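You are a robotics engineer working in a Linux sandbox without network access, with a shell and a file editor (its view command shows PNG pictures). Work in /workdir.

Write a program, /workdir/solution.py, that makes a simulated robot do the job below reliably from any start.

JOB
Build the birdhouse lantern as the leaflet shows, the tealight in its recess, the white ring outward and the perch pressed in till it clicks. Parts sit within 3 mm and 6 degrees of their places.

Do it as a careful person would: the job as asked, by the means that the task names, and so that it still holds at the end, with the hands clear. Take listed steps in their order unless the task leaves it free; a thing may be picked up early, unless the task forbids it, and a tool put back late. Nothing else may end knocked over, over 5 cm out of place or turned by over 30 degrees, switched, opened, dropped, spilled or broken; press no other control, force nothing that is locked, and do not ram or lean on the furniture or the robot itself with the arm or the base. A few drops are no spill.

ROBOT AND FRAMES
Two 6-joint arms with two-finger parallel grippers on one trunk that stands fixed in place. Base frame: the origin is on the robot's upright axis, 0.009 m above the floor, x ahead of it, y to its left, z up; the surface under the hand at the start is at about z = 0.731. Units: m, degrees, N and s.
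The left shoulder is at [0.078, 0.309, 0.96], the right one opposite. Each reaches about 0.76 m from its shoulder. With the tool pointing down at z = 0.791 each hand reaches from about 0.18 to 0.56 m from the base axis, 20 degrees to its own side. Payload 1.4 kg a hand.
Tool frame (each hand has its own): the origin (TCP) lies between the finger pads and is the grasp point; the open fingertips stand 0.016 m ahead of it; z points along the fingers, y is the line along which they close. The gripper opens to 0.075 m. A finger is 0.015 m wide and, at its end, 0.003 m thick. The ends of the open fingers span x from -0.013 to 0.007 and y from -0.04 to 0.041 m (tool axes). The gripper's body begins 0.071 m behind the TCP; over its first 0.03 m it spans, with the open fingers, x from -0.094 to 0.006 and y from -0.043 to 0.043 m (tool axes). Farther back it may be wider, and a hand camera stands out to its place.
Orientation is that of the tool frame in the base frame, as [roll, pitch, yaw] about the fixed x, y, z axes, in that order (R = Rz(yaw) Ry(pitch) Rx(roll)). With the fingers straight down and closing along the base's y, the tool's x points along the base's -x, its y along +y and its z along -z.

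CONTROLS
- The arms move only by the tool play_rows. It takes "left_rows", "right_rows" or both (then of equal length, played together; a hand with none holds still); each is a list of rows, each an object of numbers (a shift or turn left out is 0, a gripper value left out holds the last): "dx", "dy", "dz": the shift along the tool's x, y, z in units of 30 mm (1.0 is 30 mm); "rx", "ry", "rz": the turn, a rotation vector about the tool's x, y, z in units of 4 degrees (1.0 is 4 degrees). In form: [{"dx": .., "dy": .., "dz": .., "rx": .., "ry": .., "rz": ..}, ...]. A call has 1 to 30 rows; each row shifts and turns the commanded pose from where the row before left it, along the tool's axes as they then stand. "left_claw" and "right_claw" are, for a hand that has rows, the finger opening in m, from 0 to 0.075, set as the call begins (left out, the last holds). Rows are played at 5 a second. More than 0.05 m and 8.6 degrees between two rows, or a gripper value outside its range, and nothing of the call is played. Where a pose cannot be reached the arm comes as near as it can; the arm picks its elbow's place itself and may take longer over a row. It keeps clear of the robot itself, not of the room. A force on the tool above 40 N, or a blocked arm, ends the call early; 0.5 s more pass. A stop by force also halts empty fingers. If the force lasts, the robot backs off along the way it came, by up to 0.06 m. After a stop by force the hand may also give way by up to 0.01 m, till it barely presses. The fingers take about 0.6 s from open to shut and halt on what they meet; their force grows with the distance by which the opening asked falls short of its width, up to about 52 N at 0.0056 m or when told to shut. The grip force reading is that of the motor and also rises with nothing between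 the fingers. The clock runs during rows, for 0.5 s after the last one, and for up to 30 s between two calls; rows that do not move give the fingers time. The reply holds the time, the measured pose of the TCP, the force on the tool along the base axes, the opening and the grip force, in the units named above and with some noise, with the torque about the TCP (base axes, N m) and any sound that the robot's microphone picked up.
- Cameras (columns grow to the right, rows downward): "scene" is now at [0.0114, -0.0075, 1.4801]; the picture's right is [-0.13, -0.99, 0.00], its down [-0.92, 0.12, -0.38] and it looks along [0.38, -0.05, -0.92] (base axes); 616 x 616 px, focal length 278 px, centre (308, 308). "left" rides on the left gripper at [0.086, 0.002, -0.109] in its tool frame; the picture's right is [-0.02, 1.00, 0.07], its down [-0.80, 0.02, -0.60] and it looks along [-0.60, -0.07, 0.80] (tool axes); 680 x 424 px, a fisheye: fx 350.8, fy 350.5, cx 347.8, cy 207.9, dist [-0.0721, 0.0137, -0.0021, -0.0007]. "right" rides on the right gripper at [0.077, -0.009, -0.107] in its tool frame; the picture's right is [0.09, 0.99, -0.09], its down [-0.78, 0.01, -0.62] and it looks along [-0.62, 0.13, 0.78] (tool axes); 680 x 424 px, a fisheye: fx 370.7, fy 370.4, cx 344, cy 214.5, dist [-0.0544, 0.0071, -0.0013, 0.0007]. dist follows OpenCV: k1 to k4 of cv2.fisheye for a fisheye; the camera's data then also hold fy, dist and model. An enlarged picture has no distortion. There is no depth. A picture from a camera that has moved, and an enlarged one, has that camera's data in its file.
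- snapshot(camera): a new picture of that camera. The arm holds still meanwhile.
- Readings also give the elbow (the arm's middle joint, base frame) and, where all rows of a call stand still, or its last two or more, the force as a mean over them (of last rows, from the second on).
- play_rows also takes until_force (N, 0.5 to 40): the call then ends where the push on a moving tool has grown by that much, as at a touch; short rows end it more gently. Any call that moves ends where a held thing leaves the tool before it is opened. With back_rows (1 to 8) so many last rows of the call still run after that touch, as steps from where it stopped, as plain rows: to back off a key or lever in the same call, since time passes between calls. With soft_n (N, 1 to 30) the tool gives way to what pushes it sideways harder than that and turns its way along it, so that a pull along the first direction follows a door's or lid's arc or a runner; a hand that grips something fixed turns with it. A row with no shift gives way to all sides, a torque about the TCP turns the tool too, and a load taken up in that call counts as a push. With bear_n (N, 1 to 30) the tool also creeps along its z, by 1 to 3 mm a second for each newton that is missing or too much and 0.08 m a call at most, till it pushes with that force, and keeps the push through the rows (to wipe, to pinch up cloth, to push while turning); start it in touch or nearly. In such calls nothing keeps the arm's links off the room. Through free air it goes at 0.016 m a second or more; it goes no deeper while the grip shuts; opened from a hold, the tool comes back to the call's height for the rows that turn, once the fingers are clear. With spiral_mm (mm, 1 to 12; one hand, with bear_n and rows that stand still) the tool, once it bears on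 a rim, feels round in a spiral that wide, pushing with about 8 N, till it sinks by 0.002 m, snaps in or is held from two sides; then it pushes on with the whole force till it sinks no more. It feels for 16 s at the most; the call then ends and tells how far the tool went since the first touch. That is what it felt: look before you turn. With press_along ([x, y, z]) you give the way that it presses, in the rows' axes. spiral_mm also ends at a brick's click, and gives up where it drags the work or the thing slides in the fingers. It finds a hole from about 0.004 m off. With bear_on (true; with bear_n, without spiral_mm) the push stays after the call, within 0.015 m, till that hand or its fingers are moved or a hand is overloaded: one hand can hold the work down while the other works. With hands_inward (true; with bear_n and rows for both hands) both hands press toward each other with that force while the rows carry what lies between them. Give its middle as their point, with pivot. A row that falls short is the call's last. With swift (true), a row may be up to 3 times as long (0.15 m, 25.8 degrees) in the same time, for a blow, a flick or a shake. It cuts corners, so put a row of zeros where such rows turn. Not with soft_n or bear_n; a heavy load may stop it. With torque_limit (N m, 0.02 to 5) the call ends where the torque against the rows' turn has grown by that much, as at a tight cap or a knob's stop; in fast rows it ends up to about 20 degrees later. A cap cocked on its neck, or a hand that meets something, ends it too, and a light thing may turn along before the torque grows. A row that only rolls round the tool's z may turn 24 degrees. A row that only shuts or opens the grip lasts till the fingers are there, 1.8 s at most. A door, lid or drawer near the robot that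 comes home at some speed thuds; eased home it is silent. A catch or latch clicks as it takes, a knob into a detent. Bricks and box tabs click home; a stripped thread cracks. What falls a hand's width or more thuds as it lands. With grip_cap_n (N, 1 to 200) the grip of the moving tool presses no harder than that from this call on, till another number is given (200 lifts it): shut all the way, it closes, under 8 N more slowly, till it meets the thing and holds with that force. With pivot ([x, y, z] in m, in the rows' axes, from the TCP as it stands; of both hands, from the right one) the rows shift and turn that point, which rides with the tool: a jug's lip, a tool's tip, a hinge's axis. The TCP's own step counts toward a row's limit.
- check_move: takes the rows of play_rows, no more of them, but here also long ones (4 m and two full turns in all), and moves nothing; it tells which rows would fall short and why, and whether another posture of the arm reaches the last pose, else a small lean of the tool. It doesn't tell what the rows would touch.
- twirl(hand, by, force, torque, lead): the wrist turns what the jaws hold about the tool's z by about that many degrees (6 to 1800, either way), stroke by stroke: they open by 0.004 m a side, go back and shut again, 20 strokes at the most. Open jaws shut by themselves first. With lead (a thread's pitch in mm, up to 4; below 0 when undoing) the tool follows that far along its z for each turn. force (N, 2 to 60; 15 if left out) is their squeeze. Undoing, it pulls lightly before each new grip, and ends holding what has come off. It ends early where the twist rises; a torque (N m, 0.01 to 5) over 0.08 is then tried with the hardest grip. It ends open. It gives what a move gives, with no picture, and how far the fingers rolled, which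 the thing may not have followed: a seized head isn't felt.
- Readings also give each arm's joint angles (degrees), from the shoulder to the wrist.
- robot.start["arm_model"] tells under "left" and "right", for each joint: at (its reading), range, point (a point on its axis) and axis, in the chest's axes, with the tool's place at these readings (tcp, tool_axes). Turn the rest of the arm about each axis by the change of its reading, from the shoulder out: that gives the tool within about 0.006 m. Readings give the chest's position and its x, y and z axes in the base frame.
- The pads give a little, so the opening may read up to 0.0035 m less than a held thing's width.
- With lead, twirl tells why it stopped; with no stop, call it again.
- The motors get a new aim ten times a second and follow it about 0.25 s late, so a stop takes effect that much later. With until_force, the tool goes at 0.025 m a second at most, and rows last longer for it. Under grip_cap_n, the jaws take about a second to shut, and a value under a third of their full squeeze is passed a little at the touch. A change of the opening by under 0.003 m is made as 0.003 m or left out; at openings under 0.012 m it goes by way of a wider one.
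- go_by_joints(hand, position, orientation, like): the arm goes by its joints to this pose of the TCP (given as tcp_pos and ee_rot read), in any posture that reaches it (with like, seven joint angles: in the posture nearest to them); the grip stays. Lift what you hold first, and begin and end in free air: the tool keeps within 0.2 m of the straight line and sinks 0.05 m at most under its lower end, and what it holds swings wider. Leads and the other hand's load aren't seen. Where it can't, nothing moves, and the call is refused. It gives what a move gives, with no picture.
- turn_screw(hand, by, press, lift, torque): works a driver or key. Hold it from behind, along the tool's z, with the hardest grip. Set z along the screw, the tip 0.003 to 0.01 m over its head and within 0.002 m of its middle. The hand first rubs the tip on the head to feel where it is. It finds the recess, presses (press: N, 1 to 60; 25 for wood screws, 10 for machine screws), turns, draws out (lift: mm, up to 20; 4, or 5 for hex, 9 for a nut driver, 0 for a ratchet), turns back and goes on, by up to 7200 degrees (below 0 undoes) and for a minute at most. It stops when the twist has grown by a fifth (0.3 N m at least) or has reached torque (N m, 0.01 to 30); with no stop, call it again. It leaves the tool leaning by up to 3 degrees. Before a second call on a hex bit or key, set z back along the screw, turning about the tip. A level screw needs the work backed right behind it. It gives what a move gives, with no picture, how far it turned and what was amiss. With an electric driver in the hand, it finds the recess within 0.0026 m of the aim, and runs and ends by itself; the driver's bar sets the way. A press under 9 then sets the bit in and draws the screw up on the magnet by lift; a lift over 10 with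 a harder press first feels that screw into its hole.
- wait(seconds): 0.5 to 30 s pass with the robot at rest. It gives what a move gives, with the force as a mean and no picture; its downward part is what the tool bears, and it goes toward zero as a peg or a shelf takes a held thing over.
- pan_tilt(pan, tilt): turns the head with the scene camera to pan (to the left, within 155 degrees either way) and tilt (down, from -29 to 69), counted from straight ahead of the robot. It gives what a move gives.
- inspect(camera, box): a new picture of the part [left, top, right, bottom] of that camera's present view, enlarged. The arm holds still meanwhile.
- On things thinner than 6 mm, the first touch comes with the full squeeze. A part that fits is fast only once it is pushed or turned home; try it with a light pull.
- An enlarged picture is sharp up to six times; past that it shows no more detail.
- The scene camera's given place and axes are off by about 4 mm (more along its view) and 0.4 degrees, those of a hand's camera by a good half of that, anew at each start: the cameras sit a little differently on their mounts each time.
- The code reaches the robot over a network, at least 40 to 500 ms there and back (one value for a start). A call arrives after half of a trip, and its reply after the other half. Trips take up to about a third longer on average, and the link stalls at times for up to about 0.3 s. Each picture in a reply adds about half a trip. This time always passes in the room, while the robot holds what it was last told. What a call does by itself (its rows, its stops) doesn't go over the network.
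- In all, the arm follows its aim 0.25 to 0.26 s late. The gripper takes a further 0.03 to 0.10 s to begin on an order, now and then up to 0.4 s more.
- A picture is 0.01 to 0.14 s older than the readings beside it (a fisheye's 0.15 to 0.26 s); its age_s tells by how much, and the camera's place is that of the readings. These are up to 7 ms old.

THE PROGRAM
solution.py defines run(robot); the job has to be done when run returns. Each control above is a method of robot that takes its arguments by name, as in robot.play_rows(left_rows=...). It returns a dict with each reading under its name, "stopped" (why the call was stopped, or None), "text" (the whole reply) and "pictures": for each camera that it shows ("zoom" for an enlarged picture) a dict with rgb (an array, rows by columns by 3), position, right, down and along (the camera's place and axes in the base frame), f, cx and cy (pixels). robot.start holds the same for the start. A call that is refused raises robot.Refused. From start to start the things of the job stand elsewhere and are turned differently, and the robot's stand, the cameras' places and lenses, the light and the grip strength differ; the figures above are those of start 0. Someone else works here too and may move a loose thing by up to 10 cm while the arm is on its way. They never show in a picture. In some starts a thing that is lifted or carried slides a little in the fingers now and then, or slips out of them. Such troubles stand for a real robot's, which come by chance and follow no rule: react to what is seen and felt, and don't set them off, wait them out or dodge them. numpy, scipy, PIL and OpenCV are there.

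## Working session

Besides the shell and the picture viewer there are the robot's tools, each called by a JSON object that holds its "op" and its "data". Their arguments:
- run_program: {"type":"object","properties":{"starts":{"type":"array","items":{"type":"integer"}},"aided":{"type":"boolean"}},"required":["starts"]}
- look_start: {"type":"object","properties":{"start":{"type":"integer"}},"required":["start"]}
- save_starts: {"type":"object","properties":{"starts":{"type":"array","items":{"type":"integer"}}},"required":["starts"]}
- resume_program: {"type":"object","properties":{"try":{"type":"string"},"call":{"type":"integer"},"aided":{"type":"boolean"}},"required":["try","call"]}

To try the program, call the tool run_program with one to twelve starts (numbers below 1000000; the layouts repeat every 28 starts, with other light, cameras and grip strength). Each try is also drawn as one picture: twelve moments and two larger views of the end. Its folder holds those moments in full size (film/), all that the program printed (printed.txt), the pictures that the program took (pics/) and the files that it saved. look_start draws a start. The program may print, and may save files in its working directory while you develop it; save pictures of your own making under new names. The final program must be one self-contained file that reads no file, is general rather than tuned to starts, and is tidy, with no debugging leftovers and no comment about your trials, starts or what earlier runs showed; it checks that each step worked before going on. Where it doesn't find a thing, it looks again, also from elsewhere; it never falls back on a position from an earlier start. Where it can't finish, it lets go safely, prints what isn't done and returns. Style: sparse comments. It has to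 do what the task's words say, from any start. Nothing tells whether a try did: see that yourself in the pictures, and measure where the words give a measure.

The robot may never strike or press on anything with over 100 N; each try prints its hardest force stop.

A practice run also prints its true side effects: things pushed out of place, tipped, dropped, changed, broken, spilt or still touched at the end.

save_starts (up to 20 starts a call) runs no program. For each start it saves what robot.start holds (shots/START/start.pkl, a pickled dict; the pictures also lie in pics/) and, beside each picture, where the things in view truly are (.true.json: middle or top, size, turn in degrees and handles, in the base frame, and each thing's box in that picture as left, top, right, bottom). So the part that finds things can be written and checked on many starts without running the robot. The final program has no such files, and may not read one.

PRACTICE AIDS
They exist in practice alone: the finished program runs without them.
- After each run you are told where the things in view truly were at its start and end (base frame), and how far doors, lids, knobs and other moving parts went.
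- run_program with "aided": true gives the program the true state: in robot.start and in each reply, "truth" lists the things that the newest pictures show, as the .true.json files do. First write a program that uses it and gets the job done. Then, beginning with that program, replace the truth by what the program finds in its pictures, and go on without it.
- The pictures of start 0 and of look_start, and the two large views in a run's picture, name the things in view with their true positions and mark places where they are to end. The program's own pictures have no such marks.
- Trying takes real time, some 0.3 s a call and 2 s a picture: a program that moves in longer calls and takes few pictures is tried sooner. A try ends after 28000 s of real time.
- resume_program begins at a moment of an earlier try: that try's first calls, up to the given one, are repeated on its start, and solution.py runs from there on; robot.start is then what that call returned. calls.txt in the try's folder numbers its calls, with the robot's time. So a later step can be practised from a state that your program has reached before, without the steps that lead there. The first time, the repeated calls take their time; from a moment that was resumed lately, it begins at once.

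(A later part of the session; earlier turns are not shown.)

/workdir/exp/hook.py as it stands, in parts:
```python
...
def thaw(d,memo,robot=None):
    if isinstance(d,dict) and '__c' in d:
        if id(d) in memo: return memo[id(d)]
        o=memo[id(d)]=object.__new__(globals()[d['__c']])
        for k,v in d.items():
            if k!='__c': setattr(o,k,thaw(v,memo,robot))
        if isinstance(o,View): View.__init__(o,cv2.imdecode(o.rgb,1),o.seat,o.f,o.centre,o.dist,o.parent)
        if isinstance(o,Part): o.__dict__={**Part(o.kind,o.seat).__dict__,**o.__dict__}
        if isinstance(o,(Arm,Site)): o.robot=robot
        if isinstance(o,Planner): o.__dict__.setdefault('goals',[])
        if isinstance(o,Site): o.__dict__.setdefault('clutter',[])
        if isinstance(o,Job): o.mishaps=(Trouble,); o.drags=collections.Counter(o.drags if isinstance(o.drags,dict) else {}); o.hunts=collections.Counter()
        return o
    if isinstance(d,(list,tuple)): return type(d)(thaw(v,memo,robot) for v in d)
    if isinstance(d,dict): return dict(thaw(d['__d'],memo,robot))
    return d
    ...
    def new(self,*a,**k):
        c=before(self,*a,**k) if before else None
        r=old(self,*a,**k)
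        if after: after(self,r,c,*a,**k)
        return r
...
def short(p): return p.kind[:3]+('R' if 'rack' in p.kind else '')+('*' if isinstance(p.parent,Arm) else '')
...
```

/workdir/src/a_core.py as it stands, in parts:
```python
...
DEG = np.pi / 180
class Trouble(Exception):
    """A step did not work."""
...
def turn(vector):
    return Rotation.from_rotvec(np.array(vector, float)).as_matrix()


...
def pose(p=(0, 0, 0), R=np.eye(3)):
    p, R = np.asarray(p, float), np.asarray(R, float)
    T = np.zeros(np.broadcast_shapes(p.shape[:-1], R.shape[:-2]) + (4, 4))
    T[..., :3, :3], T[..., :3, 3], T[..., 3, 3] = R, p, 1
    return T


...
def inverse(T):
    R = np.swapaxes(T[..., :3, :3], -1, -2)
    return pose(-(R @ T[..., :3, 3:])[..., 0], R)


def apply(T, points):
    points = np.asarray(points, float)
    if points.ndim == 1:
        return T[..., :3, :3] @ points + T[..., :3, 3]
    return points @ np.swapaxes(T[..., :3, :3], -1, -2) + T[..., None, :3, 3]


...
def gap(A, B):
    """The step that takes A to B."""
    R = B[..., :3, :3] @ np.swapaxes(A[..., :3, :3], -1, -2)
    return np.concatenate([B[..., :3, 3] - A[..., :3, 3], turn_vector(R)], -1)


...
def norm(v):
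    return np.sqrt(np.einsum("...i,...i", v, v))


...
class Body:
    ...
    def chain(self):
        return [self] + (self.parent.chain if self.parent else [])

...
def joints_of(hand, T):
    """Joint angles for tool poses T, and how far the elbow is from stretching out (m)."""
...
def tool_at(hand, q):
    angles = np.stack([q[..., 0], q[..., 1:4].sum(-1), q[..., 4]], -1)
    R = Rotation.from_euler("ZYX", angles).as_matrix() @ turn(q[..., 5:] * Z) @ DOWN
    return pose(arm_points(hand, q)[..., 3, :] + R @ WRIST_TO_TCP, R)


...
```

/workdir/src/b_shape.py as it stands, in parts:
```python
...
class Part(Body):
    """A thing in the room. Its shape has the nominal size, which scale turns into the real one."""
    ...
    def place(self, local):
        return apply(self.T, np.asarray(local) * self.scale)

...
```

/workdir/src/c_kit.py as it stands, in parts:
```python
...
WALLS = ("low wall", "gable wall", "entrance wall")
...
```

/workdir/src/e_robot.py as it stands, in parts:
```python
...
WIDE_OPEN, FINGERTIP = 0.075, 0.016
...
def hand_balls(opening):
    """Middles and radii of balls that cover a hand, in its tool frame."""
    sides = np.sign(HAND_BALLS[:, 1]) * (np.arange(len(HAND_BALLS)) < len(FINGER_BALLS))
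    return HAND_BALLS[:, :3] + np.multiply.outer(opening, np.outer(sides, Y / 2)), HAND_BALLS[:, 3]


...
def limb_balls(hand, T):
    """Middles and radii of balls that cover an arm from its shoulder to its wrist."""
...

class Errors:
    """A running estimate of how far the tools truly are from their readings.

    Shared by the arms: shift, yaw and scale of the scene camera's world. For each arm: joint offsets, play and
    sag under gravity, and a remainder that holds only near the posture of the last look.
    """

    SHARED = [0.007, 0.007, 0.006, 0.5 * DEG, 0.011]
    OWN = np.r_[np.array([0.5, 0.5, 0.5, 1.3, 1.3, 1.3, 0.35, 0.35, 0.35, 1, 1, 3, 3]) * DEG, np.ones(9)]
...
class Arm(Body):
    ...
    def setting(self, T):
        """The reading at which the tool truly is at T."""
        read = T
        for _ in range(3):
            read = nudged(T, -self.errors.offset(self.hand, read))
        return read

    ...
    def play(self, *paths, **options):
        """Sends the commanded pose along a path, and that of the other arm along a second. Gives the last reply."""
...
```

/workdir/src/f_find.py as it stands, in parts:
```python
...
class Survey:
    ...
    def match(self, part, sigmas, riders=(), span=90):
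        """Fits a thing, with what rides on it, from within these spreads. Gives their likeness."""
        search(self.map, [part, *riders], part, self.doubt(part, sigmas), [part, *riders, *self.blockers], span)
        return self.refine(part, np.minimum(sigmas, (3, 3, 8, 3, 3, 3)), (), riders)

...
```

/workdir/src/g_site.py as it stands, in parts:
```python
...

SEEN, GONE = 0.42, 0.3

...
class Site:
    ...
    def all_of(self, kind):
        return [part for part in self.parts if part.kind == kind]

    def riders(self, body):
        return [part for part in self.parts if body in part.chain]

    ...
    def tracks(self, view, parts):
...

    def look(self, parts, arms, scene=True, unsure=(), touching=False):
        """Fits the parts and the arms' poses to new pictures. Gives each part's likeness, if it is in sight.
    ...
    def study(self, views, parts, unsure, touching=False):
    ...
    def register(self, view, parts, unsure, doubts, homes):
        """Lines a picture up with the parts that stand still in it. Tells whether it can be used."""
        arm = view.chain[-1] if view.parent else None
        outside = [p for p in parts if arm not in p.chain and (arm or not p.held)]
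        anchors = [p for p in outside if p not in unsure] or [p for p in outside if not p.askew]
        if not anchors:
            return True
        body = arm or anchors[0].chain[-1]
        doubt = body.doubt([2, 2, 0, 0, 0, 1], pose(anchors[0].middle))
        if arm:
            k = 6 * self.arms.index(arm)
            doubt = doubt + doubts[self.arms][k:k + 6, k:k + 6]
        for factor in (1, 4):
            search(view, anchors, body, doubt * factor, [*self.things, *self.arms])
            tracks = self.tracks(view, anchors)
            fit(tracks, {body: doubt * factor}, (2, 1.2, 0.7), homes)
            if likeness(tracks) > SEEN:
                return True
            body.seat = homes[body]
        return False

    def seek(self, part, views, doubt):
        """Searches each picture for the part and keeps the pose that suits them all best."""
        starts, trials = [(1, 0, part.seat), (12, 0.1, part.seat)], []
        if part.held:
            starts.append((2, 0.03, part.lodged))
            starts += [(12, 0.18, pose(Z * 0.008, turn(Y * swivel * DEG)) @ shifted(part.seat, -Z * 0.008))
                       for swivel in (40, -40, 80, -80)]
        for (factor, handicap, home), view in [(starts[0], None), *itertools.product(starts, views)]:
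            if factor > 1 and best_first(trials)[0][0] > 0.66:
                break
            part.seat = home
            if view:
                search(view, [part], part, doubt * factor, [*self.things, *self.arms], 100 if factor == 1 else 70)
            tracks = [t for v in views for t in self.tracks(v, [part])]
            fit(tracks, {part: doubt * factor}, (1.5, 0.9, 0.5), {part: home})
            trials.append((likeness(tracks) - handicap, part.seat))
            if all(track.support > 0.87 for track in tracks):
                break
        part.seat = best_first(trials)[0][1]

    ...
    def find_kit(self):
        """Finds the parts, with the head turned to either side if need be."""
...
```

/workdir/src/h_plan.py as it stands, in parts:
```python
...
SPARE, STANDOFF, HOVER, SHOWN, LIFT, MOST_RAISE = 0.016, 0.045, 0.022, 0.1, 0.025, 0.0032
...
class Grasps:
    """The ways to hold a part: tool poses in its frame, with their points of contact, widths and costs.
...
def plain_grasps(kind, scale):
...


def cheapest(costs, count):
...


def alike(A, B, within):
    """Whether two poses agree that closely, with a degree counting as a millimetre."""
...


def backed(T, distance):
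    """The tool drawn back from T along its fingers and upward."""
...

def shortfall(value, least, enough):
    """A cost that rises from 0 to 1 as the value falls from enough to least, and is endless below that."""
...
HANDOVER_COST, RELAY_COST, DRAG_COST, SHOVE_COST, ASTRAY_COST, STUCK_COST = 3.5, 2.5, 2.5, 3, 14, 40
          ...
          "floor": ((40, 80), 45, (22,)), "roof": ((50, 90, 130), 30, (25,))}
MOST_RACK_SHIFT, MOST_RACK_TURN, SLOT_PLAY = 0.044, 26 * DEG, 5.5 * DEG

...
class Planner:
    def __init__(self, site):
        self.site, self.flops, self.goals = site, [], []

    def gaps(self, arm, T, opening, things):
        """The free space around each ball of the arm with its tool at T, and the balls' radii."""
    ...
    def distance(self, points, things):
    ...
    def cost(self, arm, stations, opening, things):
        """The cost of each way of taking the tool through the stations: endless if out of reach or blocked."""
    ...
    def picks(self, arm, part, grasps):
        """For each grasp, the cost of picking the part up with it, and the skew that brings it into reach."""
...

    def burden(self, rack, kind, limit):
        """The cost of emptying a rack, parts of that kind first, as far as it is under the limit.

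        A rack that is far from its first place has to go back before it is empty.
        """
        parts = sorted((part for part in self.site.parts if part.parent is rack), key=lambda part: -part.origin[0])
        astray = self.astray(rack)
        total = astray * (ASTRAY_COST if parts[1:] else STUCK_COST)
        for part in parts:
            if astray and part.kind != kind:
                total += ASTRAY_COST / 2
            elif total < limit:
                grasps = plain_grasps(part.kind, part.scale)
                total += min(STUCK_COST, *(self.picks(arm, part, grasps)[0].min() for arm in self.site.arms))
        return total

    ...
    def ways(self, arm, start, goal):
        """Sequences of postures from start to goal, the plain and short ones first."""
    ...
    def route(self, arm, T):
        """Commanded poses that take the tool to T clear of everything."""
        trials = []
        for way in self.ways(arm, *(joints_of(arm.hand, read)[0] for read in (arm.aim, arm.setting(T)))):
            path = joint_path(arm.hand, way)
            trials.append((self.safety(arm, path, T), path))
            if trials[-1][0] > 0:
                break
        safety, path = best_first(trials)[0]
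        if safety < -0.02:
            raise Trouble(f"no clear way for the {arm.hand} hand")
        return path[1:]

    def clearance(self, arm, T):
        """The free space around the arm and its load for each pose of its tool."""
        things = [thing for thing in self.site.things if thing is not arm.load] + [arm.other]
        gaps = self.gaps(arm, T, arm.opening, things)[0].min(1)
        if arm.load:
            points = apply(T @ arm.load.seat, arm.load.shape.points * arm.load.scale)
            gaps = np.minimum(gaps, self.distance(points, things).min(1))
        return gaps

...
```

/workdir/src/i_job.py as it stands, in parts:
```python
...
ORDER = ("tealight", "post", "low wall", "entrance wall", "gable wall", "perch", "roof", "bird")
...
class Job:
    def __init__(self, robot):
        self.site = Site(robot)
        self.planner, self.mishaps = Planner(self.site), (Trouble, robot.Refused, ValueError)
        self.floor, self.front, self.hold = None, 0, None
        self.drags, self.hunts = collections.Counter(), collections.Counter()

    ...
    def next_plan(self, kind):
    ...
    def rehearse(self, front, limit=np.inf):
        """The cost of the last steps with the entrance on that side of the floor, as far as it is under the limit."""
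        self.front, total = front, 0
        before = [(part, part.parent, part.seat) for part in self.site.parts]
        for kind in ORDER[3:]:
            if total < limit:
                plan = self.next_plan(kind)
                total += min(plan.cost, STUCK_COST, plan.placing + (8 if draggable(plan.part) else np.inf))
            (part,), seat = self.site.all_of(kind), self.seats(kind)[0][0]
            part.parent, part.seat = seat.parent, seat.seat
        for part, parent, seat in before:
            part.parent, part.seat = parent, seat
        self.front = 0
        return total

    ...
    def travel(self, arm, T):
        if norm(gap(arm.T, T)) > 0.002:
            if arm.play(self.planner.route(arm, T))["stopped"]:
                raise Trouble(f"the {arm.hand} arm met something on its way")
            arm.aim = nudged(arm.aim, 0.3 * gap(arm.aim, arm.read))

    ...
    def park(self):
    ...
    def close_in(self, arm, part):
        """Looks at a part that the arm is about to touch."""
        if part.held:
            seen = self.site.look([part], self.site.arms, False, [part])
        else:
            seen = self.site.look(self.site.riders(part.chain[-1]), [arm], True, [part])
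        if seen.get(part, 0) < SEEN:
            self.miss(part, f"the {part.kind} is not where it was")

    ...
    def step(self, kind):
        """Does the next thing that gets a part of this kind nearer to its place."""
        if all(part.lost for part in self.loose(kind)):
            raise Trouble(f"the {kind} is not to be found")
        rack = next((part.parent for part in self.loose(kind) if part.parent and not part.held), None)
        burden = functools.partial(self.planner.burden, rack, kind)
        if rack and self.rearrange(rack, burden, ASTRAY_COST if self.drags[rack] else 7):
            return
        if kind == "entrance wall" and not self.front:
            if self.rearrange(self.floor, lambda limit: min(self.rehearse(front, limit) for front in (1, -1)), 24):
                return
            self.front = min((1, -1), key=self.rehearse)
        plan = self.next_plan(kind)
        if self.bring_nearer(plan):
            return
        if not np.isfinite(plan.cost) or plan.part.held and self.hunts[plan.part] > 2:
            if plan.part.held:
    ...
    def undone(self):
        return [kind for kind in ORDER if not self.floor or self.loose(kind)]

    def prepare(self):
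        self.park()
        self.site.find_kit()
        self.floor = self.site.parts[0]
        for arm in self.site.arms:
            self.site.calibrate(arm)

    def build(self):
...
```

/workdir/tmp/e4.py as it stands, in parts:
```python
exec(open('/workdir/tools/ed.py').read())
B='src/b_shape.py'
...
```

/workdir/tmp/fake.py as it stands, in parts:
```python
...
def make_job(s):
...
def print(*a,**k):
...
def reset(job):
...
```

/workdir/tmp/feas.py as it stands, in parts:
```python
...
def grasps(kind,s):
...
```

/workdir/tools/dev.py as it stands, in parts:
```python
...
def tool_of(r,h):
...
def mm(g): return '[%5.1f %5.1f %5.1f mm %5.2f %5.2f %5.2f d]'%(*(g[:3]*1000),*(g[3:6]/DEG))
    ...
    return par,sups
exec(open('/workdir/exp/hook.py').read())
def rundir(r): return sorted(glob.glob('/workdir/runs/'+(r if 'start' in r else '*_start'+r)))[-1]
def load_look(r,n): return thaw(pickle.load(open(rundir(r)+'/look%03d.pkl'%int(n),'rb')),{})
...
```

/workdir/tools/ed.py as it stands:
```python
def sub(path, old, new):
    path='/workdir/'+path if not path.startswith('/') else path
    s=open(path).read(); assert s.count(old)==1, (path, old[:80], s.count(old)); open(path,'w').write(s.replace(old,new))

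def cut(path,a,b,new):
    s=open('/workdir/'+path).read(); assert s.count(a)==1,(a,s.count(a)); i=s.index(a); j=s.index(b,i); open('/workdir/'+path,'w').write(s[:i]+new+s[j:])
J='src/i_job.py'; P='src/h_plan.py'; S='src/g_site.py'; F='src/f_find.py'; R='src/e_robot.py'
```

```bash
cd /workdir && sed -n '/^# -* .*arm/,$p' src/a_core.py | sed -n 1,110p; cat > tmp/q.py <<'E'
exec(open('/workdir/tools/dev.py').read())
def selfgap(hand,q,op=.075):
    T=tool_at(hand,np.array(q)*DEG); m,r=hand_balls(op); P=apply(T,m); L,g=limb_balls(hand,T)
    D=norm(P[:,None]-L[:12])-r[:,None]-g[:12]; i,j=np.unravel_index(D.argmin(),D.shape)
    d=Part('plate',np.eye(4)).distance(P)-r
    return 'limb %.0f ball %s limb#%d | upper %.0f | plate %.0f'%(D.min()*1000,(m[i]*1000).round(),j,D[:,:7].min()*1000,d.min()*1000)
for roll in (30,0,-12,-20,-40,-60,-90): print(roll,selfgap('left',[34,-17,44,-21,-60,roll]))
job=thaw(pickle.load(open(rundir('062_start213')+'/job134.pkl','rb')),{})[0]
a=job.site.arms[0]; print('opening',a.opening); p=job.next_plan('post'); T=backed(p.part.T@p.grasps.T[p.holds[0]],STANDOFF)
print(np.round(joints_of('left',job.planner.route(a,T))[0]/DEG)[[0,1,2,-1]])
try:
  tr=pickle.load(open(rundir('047_start39')+'/trace.pkl','rb'))
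  for c,h in ((879,'left'),(923,'right')):
    q=joints_of(h,tool_of(tr[c],h))[0]/DEG; print(np.round(q),selfgap(h,q,tr[c][h+'_grip_width']))
except Exception as e: print(e)
E
python3 tmp/q.py
```

```text
# ---------------------------------------------------------------- arm kinematics

DOWN = np.diag([-1.0, 1.0, -1.0])
UPPER_ARM, FOREARM, FOREARM_BEND = 0.264, np.hypot(0.245, 0.06), np.arctan2(0.245, 0.06)
SHOULDER_OUT, WRIST_LINK = 0.02, 0.074
WRIST_TO_TCP = np.array([0.044, 0, 0.1663])
JOINT_LOW = np.array([-100, -88, -88, -178, -88, -118]) * DEG
JOINT_HIGH = np.array([100, 118, 85, -2, 88, 118]) * DEG
JOINT_STIFFNESS = np.array([280, 280, 200, 12, 12, 10])


def arm_base(hand):
    return np.array([0.06, 0.3 * SIDE[hand], 0.96])


def joints_of(hand, T):
    """Joint angles for tool poses T, and how far the elbow is from stretching out (m)."""
    R = T[..., :3, :3]
    w = T[..., :3, 3] - R @ WRIST_TO_TCP - arm_base(hand)
    swing = np.arctan2(w[..., 1], w[..., 0])
    c, s = np.cos(swing)[..., None], np.sin(swing)[..., None]
    M = R @ DOWN
    out, across = c * M[..., 0, :] + s * M[..., 1, :], c * M[..., 1, :] - s * M[..., 0, :]
    pitch = np.arctan2(out[..., 2], M[..., 2, 2])
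    side = -np.arcsin(np.clip(across[..., 2], -1, 1))
    roll = np.arctan2(across[..., 0], across[..., 1])
    r = np.hypot(w[..., 0], w[..., 1]) + WRIST_LINK * np.sin(pitch) - SHOULDER_OUT
    h = w[..., 2] + WRIST_LINK * np.cos(pitch)
    d = np.hypot(r, h)
    bend = np.arccos(np.clip((d * d - UPPER_ARM ** 2 - FOREARM ** 2) / (2 * UPPER_ARM * FOREARM), -1, 1))
    lift = np.arctan2(r, h) - np.arctan2(FOREARM * np.sin(bend), UPPER_ARM + FOREARM * np.cos(bend))
    elbow = bend - FOREARM_BEND
    q = np.stack([swing, lift, elbow, wrap(pitch - lift - elbow), side, roll], -1)
    return q, UPPER_ARM + FOREARM - d


def arm_points(hand, q):
    """Shoulder, elbow and both wrist joints for joint angles q."""
    out = np.stack([np.cos(q[..., 0]), np.sin(q[..., 0]), 0 * q[..., 0]], -1)
    points = [arm_base(hand) + SHOULDER_OUT * out]
    angles = (q[..., 1], q[..., 1] + q[..., 2] + FOREARM_BEND, q[..., 1:4].sum(-1) + np.pi)
    for length, a in zip((UPPER_ARM, FOREARM, WRIST_LINK), angles):
        points.append(points[-1] + length * (np.sin(a)[..., None] * out + np.cos(a)[..., None] * Z))
    return np.stack(points, -2)


def tool_at(hand, q):
    angles = np.stack([q[..., 0], q[..., 1:4].sum(-1), q[..., 4]], -1)
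    R = Rotation.from_euler("ZYX", angles).as_matrix() @ turn(q[..., 5:] * Z) @ DOWN
    return pose(arm_points(hand, q)[..., 3, :] + R @ WRIST_TO_TCP, R)


def joint_axes(hand, T):
    """A point on each joint's axis and that axis, with the tool at T."""
    q = joints_of(hand, T)[0]
    shoulder, elbow, wrist, knuckle = arm_points(hand, q)
    across = turn(Z * q[0]) @ Y
    side = turn(Z * q[0]) @ turn(Y * q[1:4].sum()) @ X
    return (np.array([arm_base(hand), shoulder, elbow, wrist, knuckle, knuckle]),
            np.array([Z, across, across, across, side, -T[:3, 2]]))


def joint_moves(hand, T):
    """The step of the tool at T for a turn of each joint."""
    points, axes = joint_axes(hand, T)
    return np.c_[np.cross(axes, T[:3, 3] - points), axes]


def lead_for(hand, T, force):
    """The step by which the command has to lead the tool at T for it to push with that force."""
    moves = joint_moves(hand, T)
    return (moves[:, :3] @ force / JOINT_STIFFNESS) @ moves


def joint_room(hand, T):
    """How far the poses T are inside the arm's range, as an angle; below 0 where out of reach."""
    q, slack = joints_of(hand, T)
    room = np.minimum(q - JOINT_LOW, JOINT_HIGH - q).min(-1)
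    return np.minimum(room, (slack - 0.002) * 8)


# ---------------------------------------------------------------- cameras

OPPONENT = np.array([[0.33, 0.34, 0.33], [0.9, -0.9, 0], [0.45, 0.45, -0.9]], np.float32).T


class View(Body):
    """A picture with its lens and the pose of its camera."""

    def __init__(self, rgb, seat, f, centre, dist=None, parent=None):
        super().__init__(seat, parent)
        self.rgb, self.f, self.centre, self.dist = rgb, np.ones(2) * f, np.asarray(centre, float), dist
        self.size = np.array(rgb.shape[1::-1])
        self.colours = cv2.GaussianBlur(rgb.astype(np.float32), (0, 0), 0.6) @ OPPONENT

    @classmethod
    def of(cls, picture):
        axes = np.column_stack([picture["right"], picture["down"], picture["along"]])
        return cls(np.ascontiguousarray(picture["rgb"], np.uint8), pose(picture["position"], turn(turn_vector(axes))),
                   (picture["f"], picture.get("fy", picture["f"])), (picture["cx"] - 0.5, picture["cy"] - 0.5),
                   picture["dist"] if picture.get("model") == "fisheye" else None)

    def shrunk(self, factor):
        rgb = cv2.resize(self.rgb, None, fx=factor, fy=factor, interpolation=cv2.INTER_AREA)
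        return View(rgb, np.eye(4), self.f * factor, (self.centre + 0.5) * factor - 0.5, self.dist, self)

    def project(self, points):
        local = apply(inverse(self.T), points)
        flat = local[..., :2] / np.maximum(local[..., 2:], 1e-4)
        if self.dist is not None:
30 limb 39 ball [  90.   -3. -120.] limb#11 | upper 49 | plate 59
0 limb -3 ball [  90.   -3. -120.] limb#2 | upper -3 | plate 59
-12 limb -17 ball [  90.   -3. -120.] limb#2 | upper -17 | plate 59
-20 limb -20 ball [  90.   -3. -120.] limb#1 | upper -20 | plate 59
-40 limb -16 ball [  90.   -3. -120.] limb#0 | upper -16 | plate 52
-60 limb 6 ball [  90.   -3. -120.] limb#0 | upper 6 | plate 35
-90 limb 60 ball [ -44.    0. -170.] limb#11 | upper 64 | plate 57
opening 0.0488
[[ 31. -16.  43. -22. -58. -16.]
 [ 27. -14.  42. -23. -56. -20.]
 [ 24. -13.  41. -24. -54. -24.]
 [-26.  11.  27. -40. -20. -87.]]
[-68.  59. -36. -21.  41.  99.] limb 59 ball [ -44.    0. -170.] limb#11 | upper 192 | plate -2
[-40.  -3.  43. -23.  51.  18.] limb -18 ball [  90.   -3. -120.] limb#1 | upper -18 | plate 59
```

```bash
cd /workdir && sed -n 112,148p src/h_plan.py; grep -n -A12 "^PLAN c49[0-9].*gable\|^PLAN c50[0-9].*gable" runs/062_start211/log.txt | cut -c1-200; python3 tools/look.py 062_start211 85
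```

```text
def alike(A, B, within):
    """Whether two poses agree that closely, with a degree counting as a millimetre."""
    return norm(gap(A, B).reshape(2, 3) * [[1], [0.001 / DEG]]).max() < within


def backed(T, distance):
    """The tool drawn back from T along its fingers and upward."""
    return shifted(T, unit(Z - 1.5 * T[..., :3, 2]) * distance)


def shortfall(value, least, enough):
    """A cost that rises from 0 to 1 as the value falls from enough to least, and is endless below that."""
    return np.where(value < least, np.inf, np.clip((enough - value) / (enough - least), 0, 1) ** 2)


def posture_cost(hand, T):
    room = joint_room(hand, T)
    return 1.5 * shortfall(room, 3 * DEG, 20 * DEG) + 3 * shortfall(room, 3 * DEG, 10 * DEG)


def way_out(seat):
    return -seat.T[:3, 0] if seat.kind == "perch" else Z


def drawn_out(seat, distance):
    """The pose of a part that is this far short of its seat."""
    return shifted(seat.T, way_out(seat) * distance)


def depth_of(part):
    return DEPTHS[part.kind] * part.scale / 1000


def entry_of(seat):
    """The point where a part passes into its place."""
    return drawn_out(seat, depth_of(seat) + 0.005)[:3, 3]
162:PLAN c496 t1143 cpu193 gable wall 12.0 left [[0.0, 0.0, 111.0], [32.0, 0.0, 95.0]] pitch 70 50 skew -10/0 slide 0 [  0. -44.] 
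163-  view dropped left
164- L85 c501 sl walR89 gab[-0.1 -0.0 0.0 | -0.0 0.0 0.1]
165-Setback: the gable wall is not where it was
166-HUNT c511 gable wall / 90 wall rack [718. 115. 810.] lean 3  1s
167-Setback: there is no way to take the gable wall to its place
168-Setback: there is no way to take the gable wall to its place
169-Setback: there is no way to take the gable wall to its place
170-TROUBLE there is no way to take the gable wall to its place
171-UNDONE ['gable wall', 'perch', 'roof', 'bird']
172-END calls 531 scale 1.048 level 0.7399
85 walR89
    s walR 90/100/618 gab 84/0/12
    l gab 32/24/288
```

View /workdir/tmp/a.png

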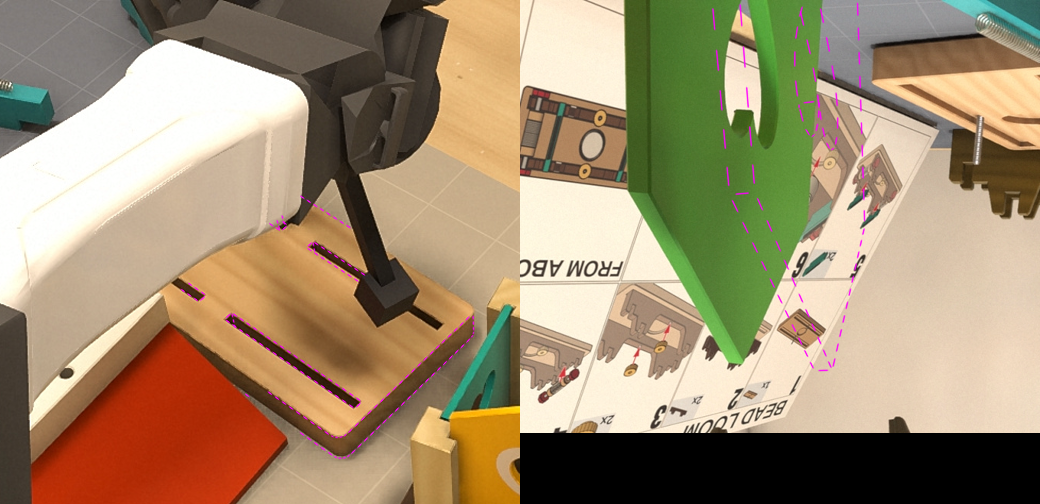

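```bash
cd /workdir && cat > tmp/q.py <<'E'
exec(open('/workdir/tools/dev.py').read())
tr=pickle.load(open(rundir('061_start71')+'/trace.pkl','rb')); ks=sorted(tr)
for c,n in zip(ks,ks[1:]):
    if 739<c<746 or 764<c<772:
        r=tr[c]; T=tool_of(r,'left'); print(c,np.round(apply(T,Z*FINGERTIP)*1000,1),'lag',mm(gap(T,tr[n]['left_aim'])), np.round(r['left_wrist_force'],1),np.round(joints_of('left',T)[0]/DEG))
E
python3 tmp/q.py
```

```text
740 [694.6 -30.2 772.5] lag [-3.6 -1.7 -1.7 | 0.7 0.5 -0.5] [-6.7  4.   0.9] [-28.  80. -55. -69.  13. 101.]
741 [692.7 -29.9 766.3] lag [-3.5 -1.9 -1.7 | 0.5 0.3 -0.4] [-2.1  1.3  1.2] [-28.  81. -57. -68.  14. 101.]
742 [691.2 -29.1 755.6] lag [-27.2 10.6 -35.7 | 4.6 7.0 -1.0] [-8.2  3.7 15.6] [-28.  84. -60. -66.  14. 100.]
743 [704.8   9.4 756. ] lag [-25.2 28.9 -36.0 | 7.3 7.7 1.7] [ 0.9 -7.   9.4] [-23.  82. -58. -66.  10. 101.]
744 [706.6  11.1 774.2] lag [-1.7 -1.6 3.8 | -0.1 0.0 -0.3] [-5.4  1.9  1. ] [-23.  81. -59. -63.  10. 101.]
745 [706.8  11.1 774.8] lag [-1.9 -1.6 3.3 | -0.1 0.1 -0.3] [-0.9 -0.5 -1.8] [-23.  81. -59. -63.  10. 101.]
765 [694.5 -26.1 766.5] lag [-0.2 1.1 -0.7 | -0.1 0.2 0.2] [-6.3  3.   1.8] [-25.  81. -55. -76. -20. -62.]
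766 [695.8 -27.1 769.3] lag [-0.6 2.0 -1.1 | -0.0 0.3 0.4] [-4.5  2.4  1.9] [-25.  81. -55. -76. -20. -61.]
767 [695.4 -25.7 767.1] lag [-0.6 1.5 0.7 | 0.1 0.5 0.4] [ 5.6 -2.9 -0.3] [-25.  81. -54. -77. -19. -61.]
768 [696.  -26.6 759.2] lag [-26.1 15.1 -36.0 | 3.4 8.6 1.5] [-4.7  2.2  7.9] [-25.  83. -57. -76. -20. -61.]
769 [703.7  15.1 758.1] lag [-18.9 30.4 -34.7 | 6.0 7.4 4.7] [ 1.4 -5.2  9.2] [-21.  81. -55. -74. -24. -61.]
770 [703.4  14.4 779.3] lag [0.3 0.7 0.8 | -0.0 0.3 0.0] [ 8.6 -3.4 -1.9] [-21.  78. -54. -73. -24. -61.]
771 [703.3  14.3 779. ] lag [0.4 0.8 1.1 | -0.0 0.3 0.0] [ 5.8 -1.7 -1.2] [-21.  78. -54. -73. -24. -61.]
```

```bash
cd /workdir && cat > tmp/q.py <<'E'
exec(open('/workdir/tools/dev.py').read())
for f in ('job496','end'):
    job=thaw(pickle.load(open(rundir('062_start211')+'/%s.pkl'%f,'rb')),{}); job=job[0] if isinstance(job,tuple) else job
    s=job.site; (g,)=s.all_of('gable wall'); r=s.all_of('wall rack')[0]
    print(f,'rack',mm(gap(s.first_places[r].T,r.T)),'lean',g.T[2,1]/DEG,g.seat[:3,3]*1000,g.home is None,len(job.planner.flops),job.drags[r])
    G=Grasps(g)
    for a in s.arms:
        c,sk=job.planner.picks(a,g,G); k=cheapest(c,5); print(a.hand,c[k].round(1),(sk[k]/DEG).round().tolist(),(G.contacts[k]*1000).round().tolist())
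E
python3 tmp/q.py
```

```text
job496 rack [-22.9 12.1 0.0 | -0.0 -0.0 -11.4] lean -5.012726809054762 [ 57.0006 -34.6637   5.2764] True 0 2
left [7.4] [[-10.0, -0.0]] [[0.0, 0.0, 111.0]]
right [] [] []
end rack [-20.5 12.2 0.0 | -0.0 -0.0 -11.0] lean 3.2889155999818027 [ 57.229  -35.2484   5.2447] True 1 2
left [] [] []
right [] [] []
```

```bash
cd /workdir && python3 - <<'E'
exec(open('tools/ed.py').read())
sub(R,'''class Errors:''','''def own_room(hand, T):
    """The free space between an upper arm and its hand's camera or fingers."""
    limbs, outermost = limb_balls(hand, T)[0][..., :7, None, :], apply(T, np.array([(0.09, 0, -0.12), (0, 0, 0)]))
    return norm(limbs - outermost[..., None, :, :]).min((-1, -2)) - 0.064


class Errors:''')
sub(P,'''    return 1.5 * shortfall(room, 3 * DEG, 20 * DEG) + 3 * shortfall(room, 3 * DEG, 10 * DEG)
''','''    cost, k = 1.5 * shortfall(room, 3 * DEG, 20 * DEG) + 3 * shortfall(room, 3 * DEG, 10 * DEG), room > 0
    cost[k] += shortfall(own_room(hand, T[k]), 0.004, 0.03)
    return cost
''')
sub(P,'''        gaps = self.gaps(arm, T, arm.opening, things)[0].min(1)
''','''        gaps = np.minimum(self.gaps(arm, T, arm.opening, things)[0].min(1), own_room(arm.hand, T))
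''')
sub(P,'''        """Commanded poses that take the tool to T clear of everything."""
        trials = []
        for way in self.ways(arm, *(joints_of(arm.hand, read)[0] for read in (arm.aim, arm.setting(T)))):
''','''        """Commanded poses that take the tool to T clear of everything. After a snag, the shortest ways are left out."""
        trials, ends = [], [joints_of(arm.hand, read)[0] for read in (arm.aim, arm.setting(T))]
        for way in itertools.islice(self.ways(arm, *ends), 10 * self.snags[arm], None):
''')
sub(P,'''        self.site, self.flops, self.goals = site, [], []''','''        self.site, self.flops, self.goals, self.snags = site, [], [], collections.Counter()''')
sub(J,'''            if arm.play(self.planner.route(arm, T))["stopped"]:
                raise Trouble(f"the {arm.hand} arm met something on its way")
''','''            if arm.play(self.planner.route(arm, T))["stopped"] or not alike(arm.T, T, 0.03):
                self.planner.snags[arm] += 1
                raise Trouble(f"the {arm.hand} arm met something on its way")
            self.planner.snags[arm] = 0
''')
sub(S,'''            body.seat = homes[body]
        return False
''','''            body.seat = homes[body]
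        return anchors[0] in unsure
''')
sub('exp/hook.py',"o.__dict__.setdefault('goals',[])","o.__dict__.setdefault('goals',[]); o.snags=collections.Counter()")
E
python3 tools/look.py 062_start211 85; python3 tools/look.py 062_start214 63; grep -B3 "Setback: the gable wall is not where" runs/060_start74/log.txt | grep " L" | cut -c1-150; ls start0 start0/pics; ls pics | head
```

```text
85 walR89
    s walR 90/100/618 gab 84/0/12
    l gab 32/24/288
63 roo14
    s roo 10/50/1099
    l roo 11/40/844
 L62 c405 sr walR45 gab33 ent13 low19 r[-8.3 9.7 0.4 | 2.4 2.0 1.2] gab[-1.4 2.5 -0.7 | 5.3 -1.2 -7.7]
 L63 c424 sr walR61 gab33 ent23 low28 r[1.6 -2.4 -1.2 | -0.8 -0.2 -0.5] walR[-1.3 -0.4 0.2 | 0.0 -0.0 -0.2] gab[0.8 -3.8 -0.7 | -15.2 3.6 -7.9]
 L64 c443 sr  gab[0.0 0.0 0.0 | 0.0 0.0 0.0]
start0:
pics

start0/pics:
000_left.json
000_left.png
000_right.json
000_right.png
000_scene.json
000_scene.png
```

```bash
cd /workdir && python3 - <<'E'
exec(open('tools/ed.py').read())
sub(S,'''        outside = [p for p in parts if arm not in p.chain and (arm or not p.held)]
''','''        outside = [t.part for t in self.tracks(view, parts) if arm not in t.part.chain and (arm or not t.part.held)]
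''')
E
python3 tools/look.py 062_start211 85; python3 - <<'E'
from PIL import Image
im=Image.open('/workdir/tmp/a.png'); 
import glob
f=sorted(glob.glob('/workdir/runs/062_start211/film/*'))[2]; print(f); a=Image.open(f); print(a.size)
w,h=a.size; b=a.crop((int(w*.46),int(h*.2),int(w*.85),int(h*.55))).resize((760,680),Image.LANCZOS)
o=Image.new('RGB',(1280,680)); o.paste(b,(0,0)); o.paste(im.crop((520,0,1040,504)),(760,0)); o.save('/workdir/tmp/a.png')
E
ls tmp/*leaf*.png 2>/dev/null
```

```text
85 walR88 gab47
    s walR 85/100/623 gab 78/0/27
    l gab 65/61/291
/workdir/runs/062_start211/film/02_88s.png
(640, 400)
```

View /workdir/tmp/a.png

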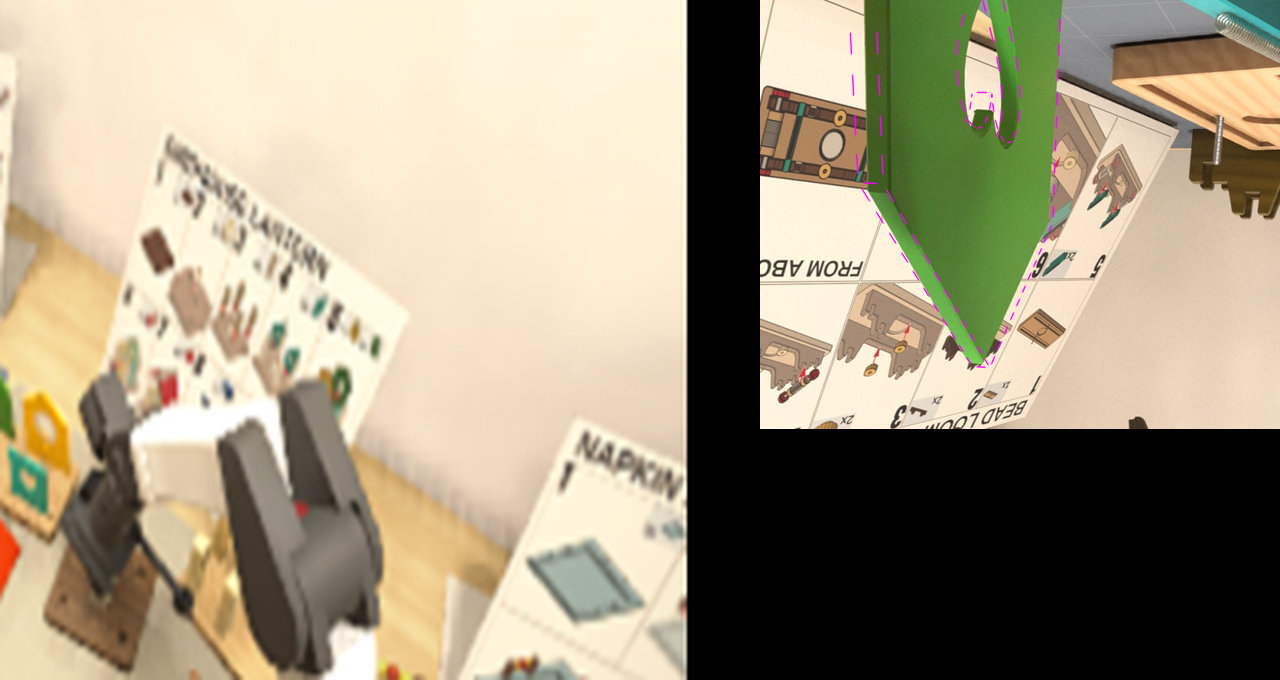

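```bash
cd /workdir && python3 - <<'E'
exec(open('tools/ed.py').read())
sub(S,'''[p for p in outside if not p.askew]''','''[p for p in outside if not (p.askew or p.parent)]''')
sub(S,'''                       for swivel in (40, -40, 80, -80)]
''','''                       for swivel in (40, -40, 80, -80)]
        elif part.parent and part.parent.kind == "wall rack":
            starts += [(2, 0.03, part.seat @ pose(R=turn(X * (side * SLOT_PLAY - part.T[2, 1])))) for side in (1, 0, -1)]
''')
sub(S,'SEEN, GONE = 0.42, 0.3','SEEN, GONE, SLOT_PLAY = 0.42, 0.3, 5.5 * DEG')
sub(P,'MOST_RACK_SHIFT, MOST_RACK_TURN, SLOT_PLAY = 0.044, 26 * DEG, 5.5 * DEG','MOST_RACK_SHIFT, MOST_RACK_TURN = 0.044, 26 * DEG')
E
python3 tools/look.py 062_start211 85;python3 tools/look.py 060_start74 62; grep -n "def likeness" -A8 src/*.py
```

```text
85 walR89 gab93
    s walR 90/100/603 gab 53/0/14
    l gab 95/100/307
62 walR42 gab33 ent13 low20
    s walR 44/100/754 gab 13/62/435 ent 21/27/500 low 29/14/404
    r walR 33/100/368 gab 36/52/258 ent 30/12/246 low 35/32/327
src/f_find.py:32:def likeness(tracks):
src/f_find.py-33-    """How well fitted tracks agree with their pictures in edges and in colour, from 0 to 1."""
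src/f_find.py-34-    tracks = [t for t in tracks if len(t.edges)]
src/f_find.py-35-    total = sum(t.extent for t in tracks)
src/f_find.py-36-    return sum(t.support * (0.4 + 0.6 * t.paint()) * t.extent for t in tracks) / (total + 0.005)
src/f_find.py-37-
src/f_find.py-38-
src/f_find.py-39-def spread_of(part, sigmas):
src/f_find.py-40-    """A doubt along the part's own axes if it has a seat, and along those of the bench if it lies free."""
```

```bash
cd /workdir && cat > tmp/q.py <<'E'
exec(open('/workdir/tools/dev.py').read())
import re
for run in sys.argv[1:]:
  for l in open(rundir(run)+'/log.txt'):
    if (m:=re.match(r' L(\d+) c\d+ s[lr] walR',l)):
        out=[]
        for allw in (0,1):
            job,(views,parts,unsure,*more)=load_look(run,m[1]); s=job.site; t=time.time(); me=unsure[0]
            if allw: unsure=[p for p in parts if p.kind in WALLS]
            r=s.study(views,parts,unsure,*more); a=views[-1].chain[-1]
            out.append(' '.join('%s%.0f'%(short(p).upper() if p is me else short(p),q*100) for p,q in r.items())+' %s'%(apply(inverse(a.T),me.place((0,0,.075 if me.kind=='low wall' else .11)))*1000).round(1))
        print(run[4:],m[1],' || '.join(out))
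E
python3 tmp/q.py 060_start74 062_start214 062_start211 062_start206 062_start202
```

```text
start74 46 walR96 GAB93 ent96 low75 low92 [-4.9 -9.9 53.3] || walR97 GAB92 ent96 low76 low91 [-4.7 -9.8 53.2]
start74 48 walR94 GAB90 ent56 low17 low56 [-22.8  17.   54.9] || walR96 GAB91 ent94 low76 low93 [-22.7  16.9  54.8]
start74 50 walR92 GAB85 ent97 low19 low93 [-23.6   2.1  59.3] || walR94 GAB86 ent95 low76 low93 [-22.4   2.   57.1]
start74 52 walR98 gab89 ent98 LOW72 low92 [11.6  5.7 61.4] || walR97 gab89 ent98 LOW73 low93 [11.5  5.8 61.3]
start74 62 walR42 GAB33 ent13 low20 [-20.4   3.7  61.3] || walR98 GAB93 ent92 low89 [-21.2 -16.8  63.9]
start74 63 walR70 GAB94 ent29 low28 [-32.6   1.6  56.2] || walR96 GAB90 ent92 low85 [-34.2   1.7  57. ]
start214 51 walR92 GAB94 ent90 low77 low93 [ -5.4 -10.3  51.9] || walR93 GAB94 ent91 low78 low93 [ -5.4 -10.3  51.6]
start214 53 walR93 GAB89 ent94 low85 low96 [-25.3  -0.3  55.9] || walR92 GAB90 ent94 low84 low93 [-25.2  -0.3  56.1]
start214 55 walR96 gab89 ent87 LOW96 low87 [17.8 -4.2 47.4] || walR96 gab90 ent88 LOW96 low82 [17.3 -4.1 48.5]
start214 66 walR96 GAB86 ent88 low95 [-23.4  13.4  62.6] || walR96 GAB85 ent89 low93 [-22.7  13.3  61.7]
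start214 68 walR94 gab91 ent23 LOW89 [10.3 -6.8 60.3] || walR97 gab85 ent78 LOW87 [10.2 -6.7 58.3]
start214 79 walR81 GAB66 ent43 [-2.2  6.6 54.5] || walR83 GAB68 ent76 [-1.5  6.4 51.5]
start214 81 walR97 gab97 ENT98 [  0.1 -19.7  53.5] || walR97 gab95 ENT97 [ -0.2 -19.8  54.4]
start214 89 walR96 GAB91 [19.3 -7.9 39.9] || walR96 GAB91 [19.3 -7.9 39.9]
start211 55 walR91 gab94 ent91 low93 LOW94 [13.9 -6.2 44.8] || walR94 gab92 ent96 low91 LOW89 [13.3 -6.2 45.3]
start211 63 walR91 gab84 ENT91 low88 [-0.8 -0.3 58.5] || walR91 gab86 ENT92 low84 [-0.7 -0.3 59.1]
start211 65 walR90 gab83 ENT95 low87 [15.   3.4 44.7] || walR90 gab84 ENT95 low87 [15.1  3.5 45.7]
start211 67 walR91 gab79 ent96 LOW86 [18.7 -0.7 42.8] || walR97 gab80 ent96 LOW87 [19.2 -0.6 41.5]
start211 77 walR91 gab19 ENT96 [-2.1  3.2 51.7] || walR92 gab92 ENT97 [-2.  3. 50.]
start211 85 walR89 GAB93 [ 17.9 -16.4  50.8] || walR89 GAB93 [ 17.9 -16.4  50.8]
start206 47 walR95 gab93 ent95 low94 LOW81 [-1.3 -3.4 44.7] || walR95 gab92 ent95 low94 LOW79 [-1.2 -3.2 49.9]
start206 49 walR96 gab95 ent97 low93 LOW95 [ 7.   5.2 48.2] || walR96 gab94 ent97 low92 LOW95 [ 7.1  5.2 48.2]
start206 68 walR97 gab86 ent94 LOW87 [ 7.8 -7.  45.3] || walR97 gab86 ent95 LOW88 [ 8.3 -7.  44. ]
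start206 78 walR95 gab92 ENT96 [15.8 -8.3 44.3] || walR95 gab92 ENT96 [15.7 -8.3 44.3]
start206 87 walR95 GAB89 [ 14.6 -16.9  46.1] || walR95 GAB89 [ 14.6 -16.9  46.1]
start202 52 walR88 gab88 ent90 low77 LOW88 [ 1.  -2.5 43.4] || walR92 gab87 ent91 low78 LOW87 [ 0.9 -2.5 43.4]
start202 60 walR80 gab89 ent95 LOW75 [ 5.8  1.6 63.8] || walR79 gab89 ent95 LOW77 [ 5.9  1.6 63.9]
start202 78 walR81 gab88 ENT95 [ 4.5  1.1 46.7] || walR80 gab89 ENT95 [ 4.6  1.1 46.7]
start202 94 walR83 GAB88 [ 2.9  1.5 46.2] || walR83 GAB88 [ 2.9  1.5 46.2]
```

```bash
cd /workdir && python3 - <<'E'
exec(open('tools/ed.py').read())
sub(J,'''            seen = self.site.look(self.site.riders(part.chain[-1]), [arm], True, [part])
''','''            group = self.site.riders(part.chain[-1])
            seen = self.site.look(group, [arm], True, [p for p in group if p is part or p.kind in WALLS and p.home is None])
''')
sub(J,'''        """Looks at a part that the arm is about to touch."""''','''        """Looks at a part that the arm is about to touch. Any wall in a rack may have come to lean the other way."""''')
sub(J,'''        self.floor, self.front, self.hold = None, 0, None
''','''        self.order, self.floor, self.front, self.hold = list(ORDER), None, 0, None
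''')
sub(J,'for kind in ORDER[3:]:','for kind in self.order[3:]:')
sub(J,'if kind == "entrance wall" and not self.front:','if kind in WALLS[1:] and not self.front:')
sub(J,'[kind for kind in ORDER if not','[kind for kind in self.order if not')
sub(J,'''    def prepare(self):
        self.park()
        self.site.find_kit()
        self.floor = self.site.parts[0]
''','''    def prepare(self):
        """The two high walls are one step. One that is hard to reach goes first, while the other can still move the rack."""
        self.park()
        self.site.find_kit()
        self.floor = self.site.parts[0]
        self.order[3:5] = sorted(ORDER[3:5], key=lambda kind: -max(self.planner.strain(*self.site.all_of(kind)), 8))
''')
sub(P,'''    def burden(self, rack, kind, limit):''','''    def strain(self, part):
        """The cost of picking a part up, which is higher where few grasps will do."""
        costs = np.sort([self.picks(arm, part, plain_grasps(part.kind, part.scale))[0] for arm in self.site.arms], None)
        return min(np.minimum(costs[:4], costs[0] + 8).mean(), STUCK_COST)

    def burden(self, rack, kind, limit):''')
sub(P,'''                grasps = plain_grasps(part.kind, part.scale)
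                total += min(STUCK_COST, *(self.picks(arm, part, grasps)[0].min() for arm in self.site.arms))
''','''                total += self.strain(part)
''')
sub('exp/hook.py',"o.mishaps=(Trouble,);","o.mishaps=(Trouble,); o.__dict__.setdefault('order',list(ORDER));")
E
cat > tmp/q.py <<'E'
exec(open('/workdir/tmp/fake.py').read().split("if __name")[0])
for s in range(28):
    job=make_job(s); reset(job); P=job.planner
    print(s,' | '.join(' '.join('%.1f'%P.strain(p) for p in job.site.all_of(k)) for k in ('post','low wall','entrance wall','gable wall')))
E
python3 tmp/q.py
```

```text
0 0.0 0.2 0.1 0.1 | 0.0 0.0 | 0.4 | 0.0
1 0.0 0.0 0.0 0.0 | 0.0 0.0 | 1.2 | 0.2
2 0.1 0.2 0.0 0.2 | 1.1 1.0 | 9.0 | 9.1
3 0.0 0.0 0.0 0.0 | 0.0 0.0 | 3.4 | 0.1
4 0.0 0.0 0.0 0.0 | 0.0 0.0 | 1.3 | 1.2
5 0.0 0.1 0.1 0.3 | 0.2 0.1 | 1.2 | 3.8
6 1.1 10.7 2.6 8.7 | 0.0 0.0 | 0.1 | 0.0
7 0.0 0.0 0.0 0.0 | 0.3 0.1 | 0.0 | 1.8
8 0.0 0.1 0.1 0.3 | 0.0 0.0 | 0.2 | 0.0
9 0.0 0.0 0.1 0.0 | 0.4 2.0 | 0.0 | 0.5
10 0.0 0.0 0.0 0.1 | 4.5 2.9 | 7.4 | 11.6
11 0.0 0.2 0.0 0.1 | 0.1 0.0 | 1.0 | 0.2
12 0.0 0.0 0.0 0.0 | 0.2 0.2 | 0.4 | 5.4
13 0.0 0.0 0.0 0.0 | 0.7 2.1 | 7.5 | 2.4
14 0.1 0.4 0.1 0.4 | 0.2 0.0 | 0.0 | 0.8
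15 0.0 0.0 0.0 0.0 | 8.7 0.9 | 1.4 | 40.0
16 0.0 0.1 0.0 0.3 | 0.9 0.1 | 3.3 | 2.7
17 0.0 0.0 0.0 0.0 | 0.0 0.0 | 0.0 | 0.0
18 0.0 0.0 0.0 0.0 | 7.5 40.0 | 8.9 | 1.1
19 0.0 0.0 0.0 0.0 | 0.1 0.0 | 0.8 | 0.0
20 0.0 0.1 0.1 0.1 | 0.0 0.0 | 0.4 | 0.4
21 3.0 13.1 4.8 8.8 | 0.0 0.0 | 0.0 | 0.1
22 0.0 0.0 0.0 0.1 | 1.0 1.1 | 5.3 | 8.9
23 0.0 0.0 0.0 0.0 | 0.0 0.0 | 0.4 | 0.0
24 0.7 4.2 0.2 9.9 | 0.1 0.1 | 0.0 | 0.1
25 0.0 0.0 0.0 0.0 | 0.0 0.0 | 0.1 | 0.0
26 0.0 0.0 0.0 0.0 | 0.1 0.0 | 1.1 | 0.8
27 0.0 0.0 0.0 0.0 | 0.1 0.0 | 1.4 | 0.0
```

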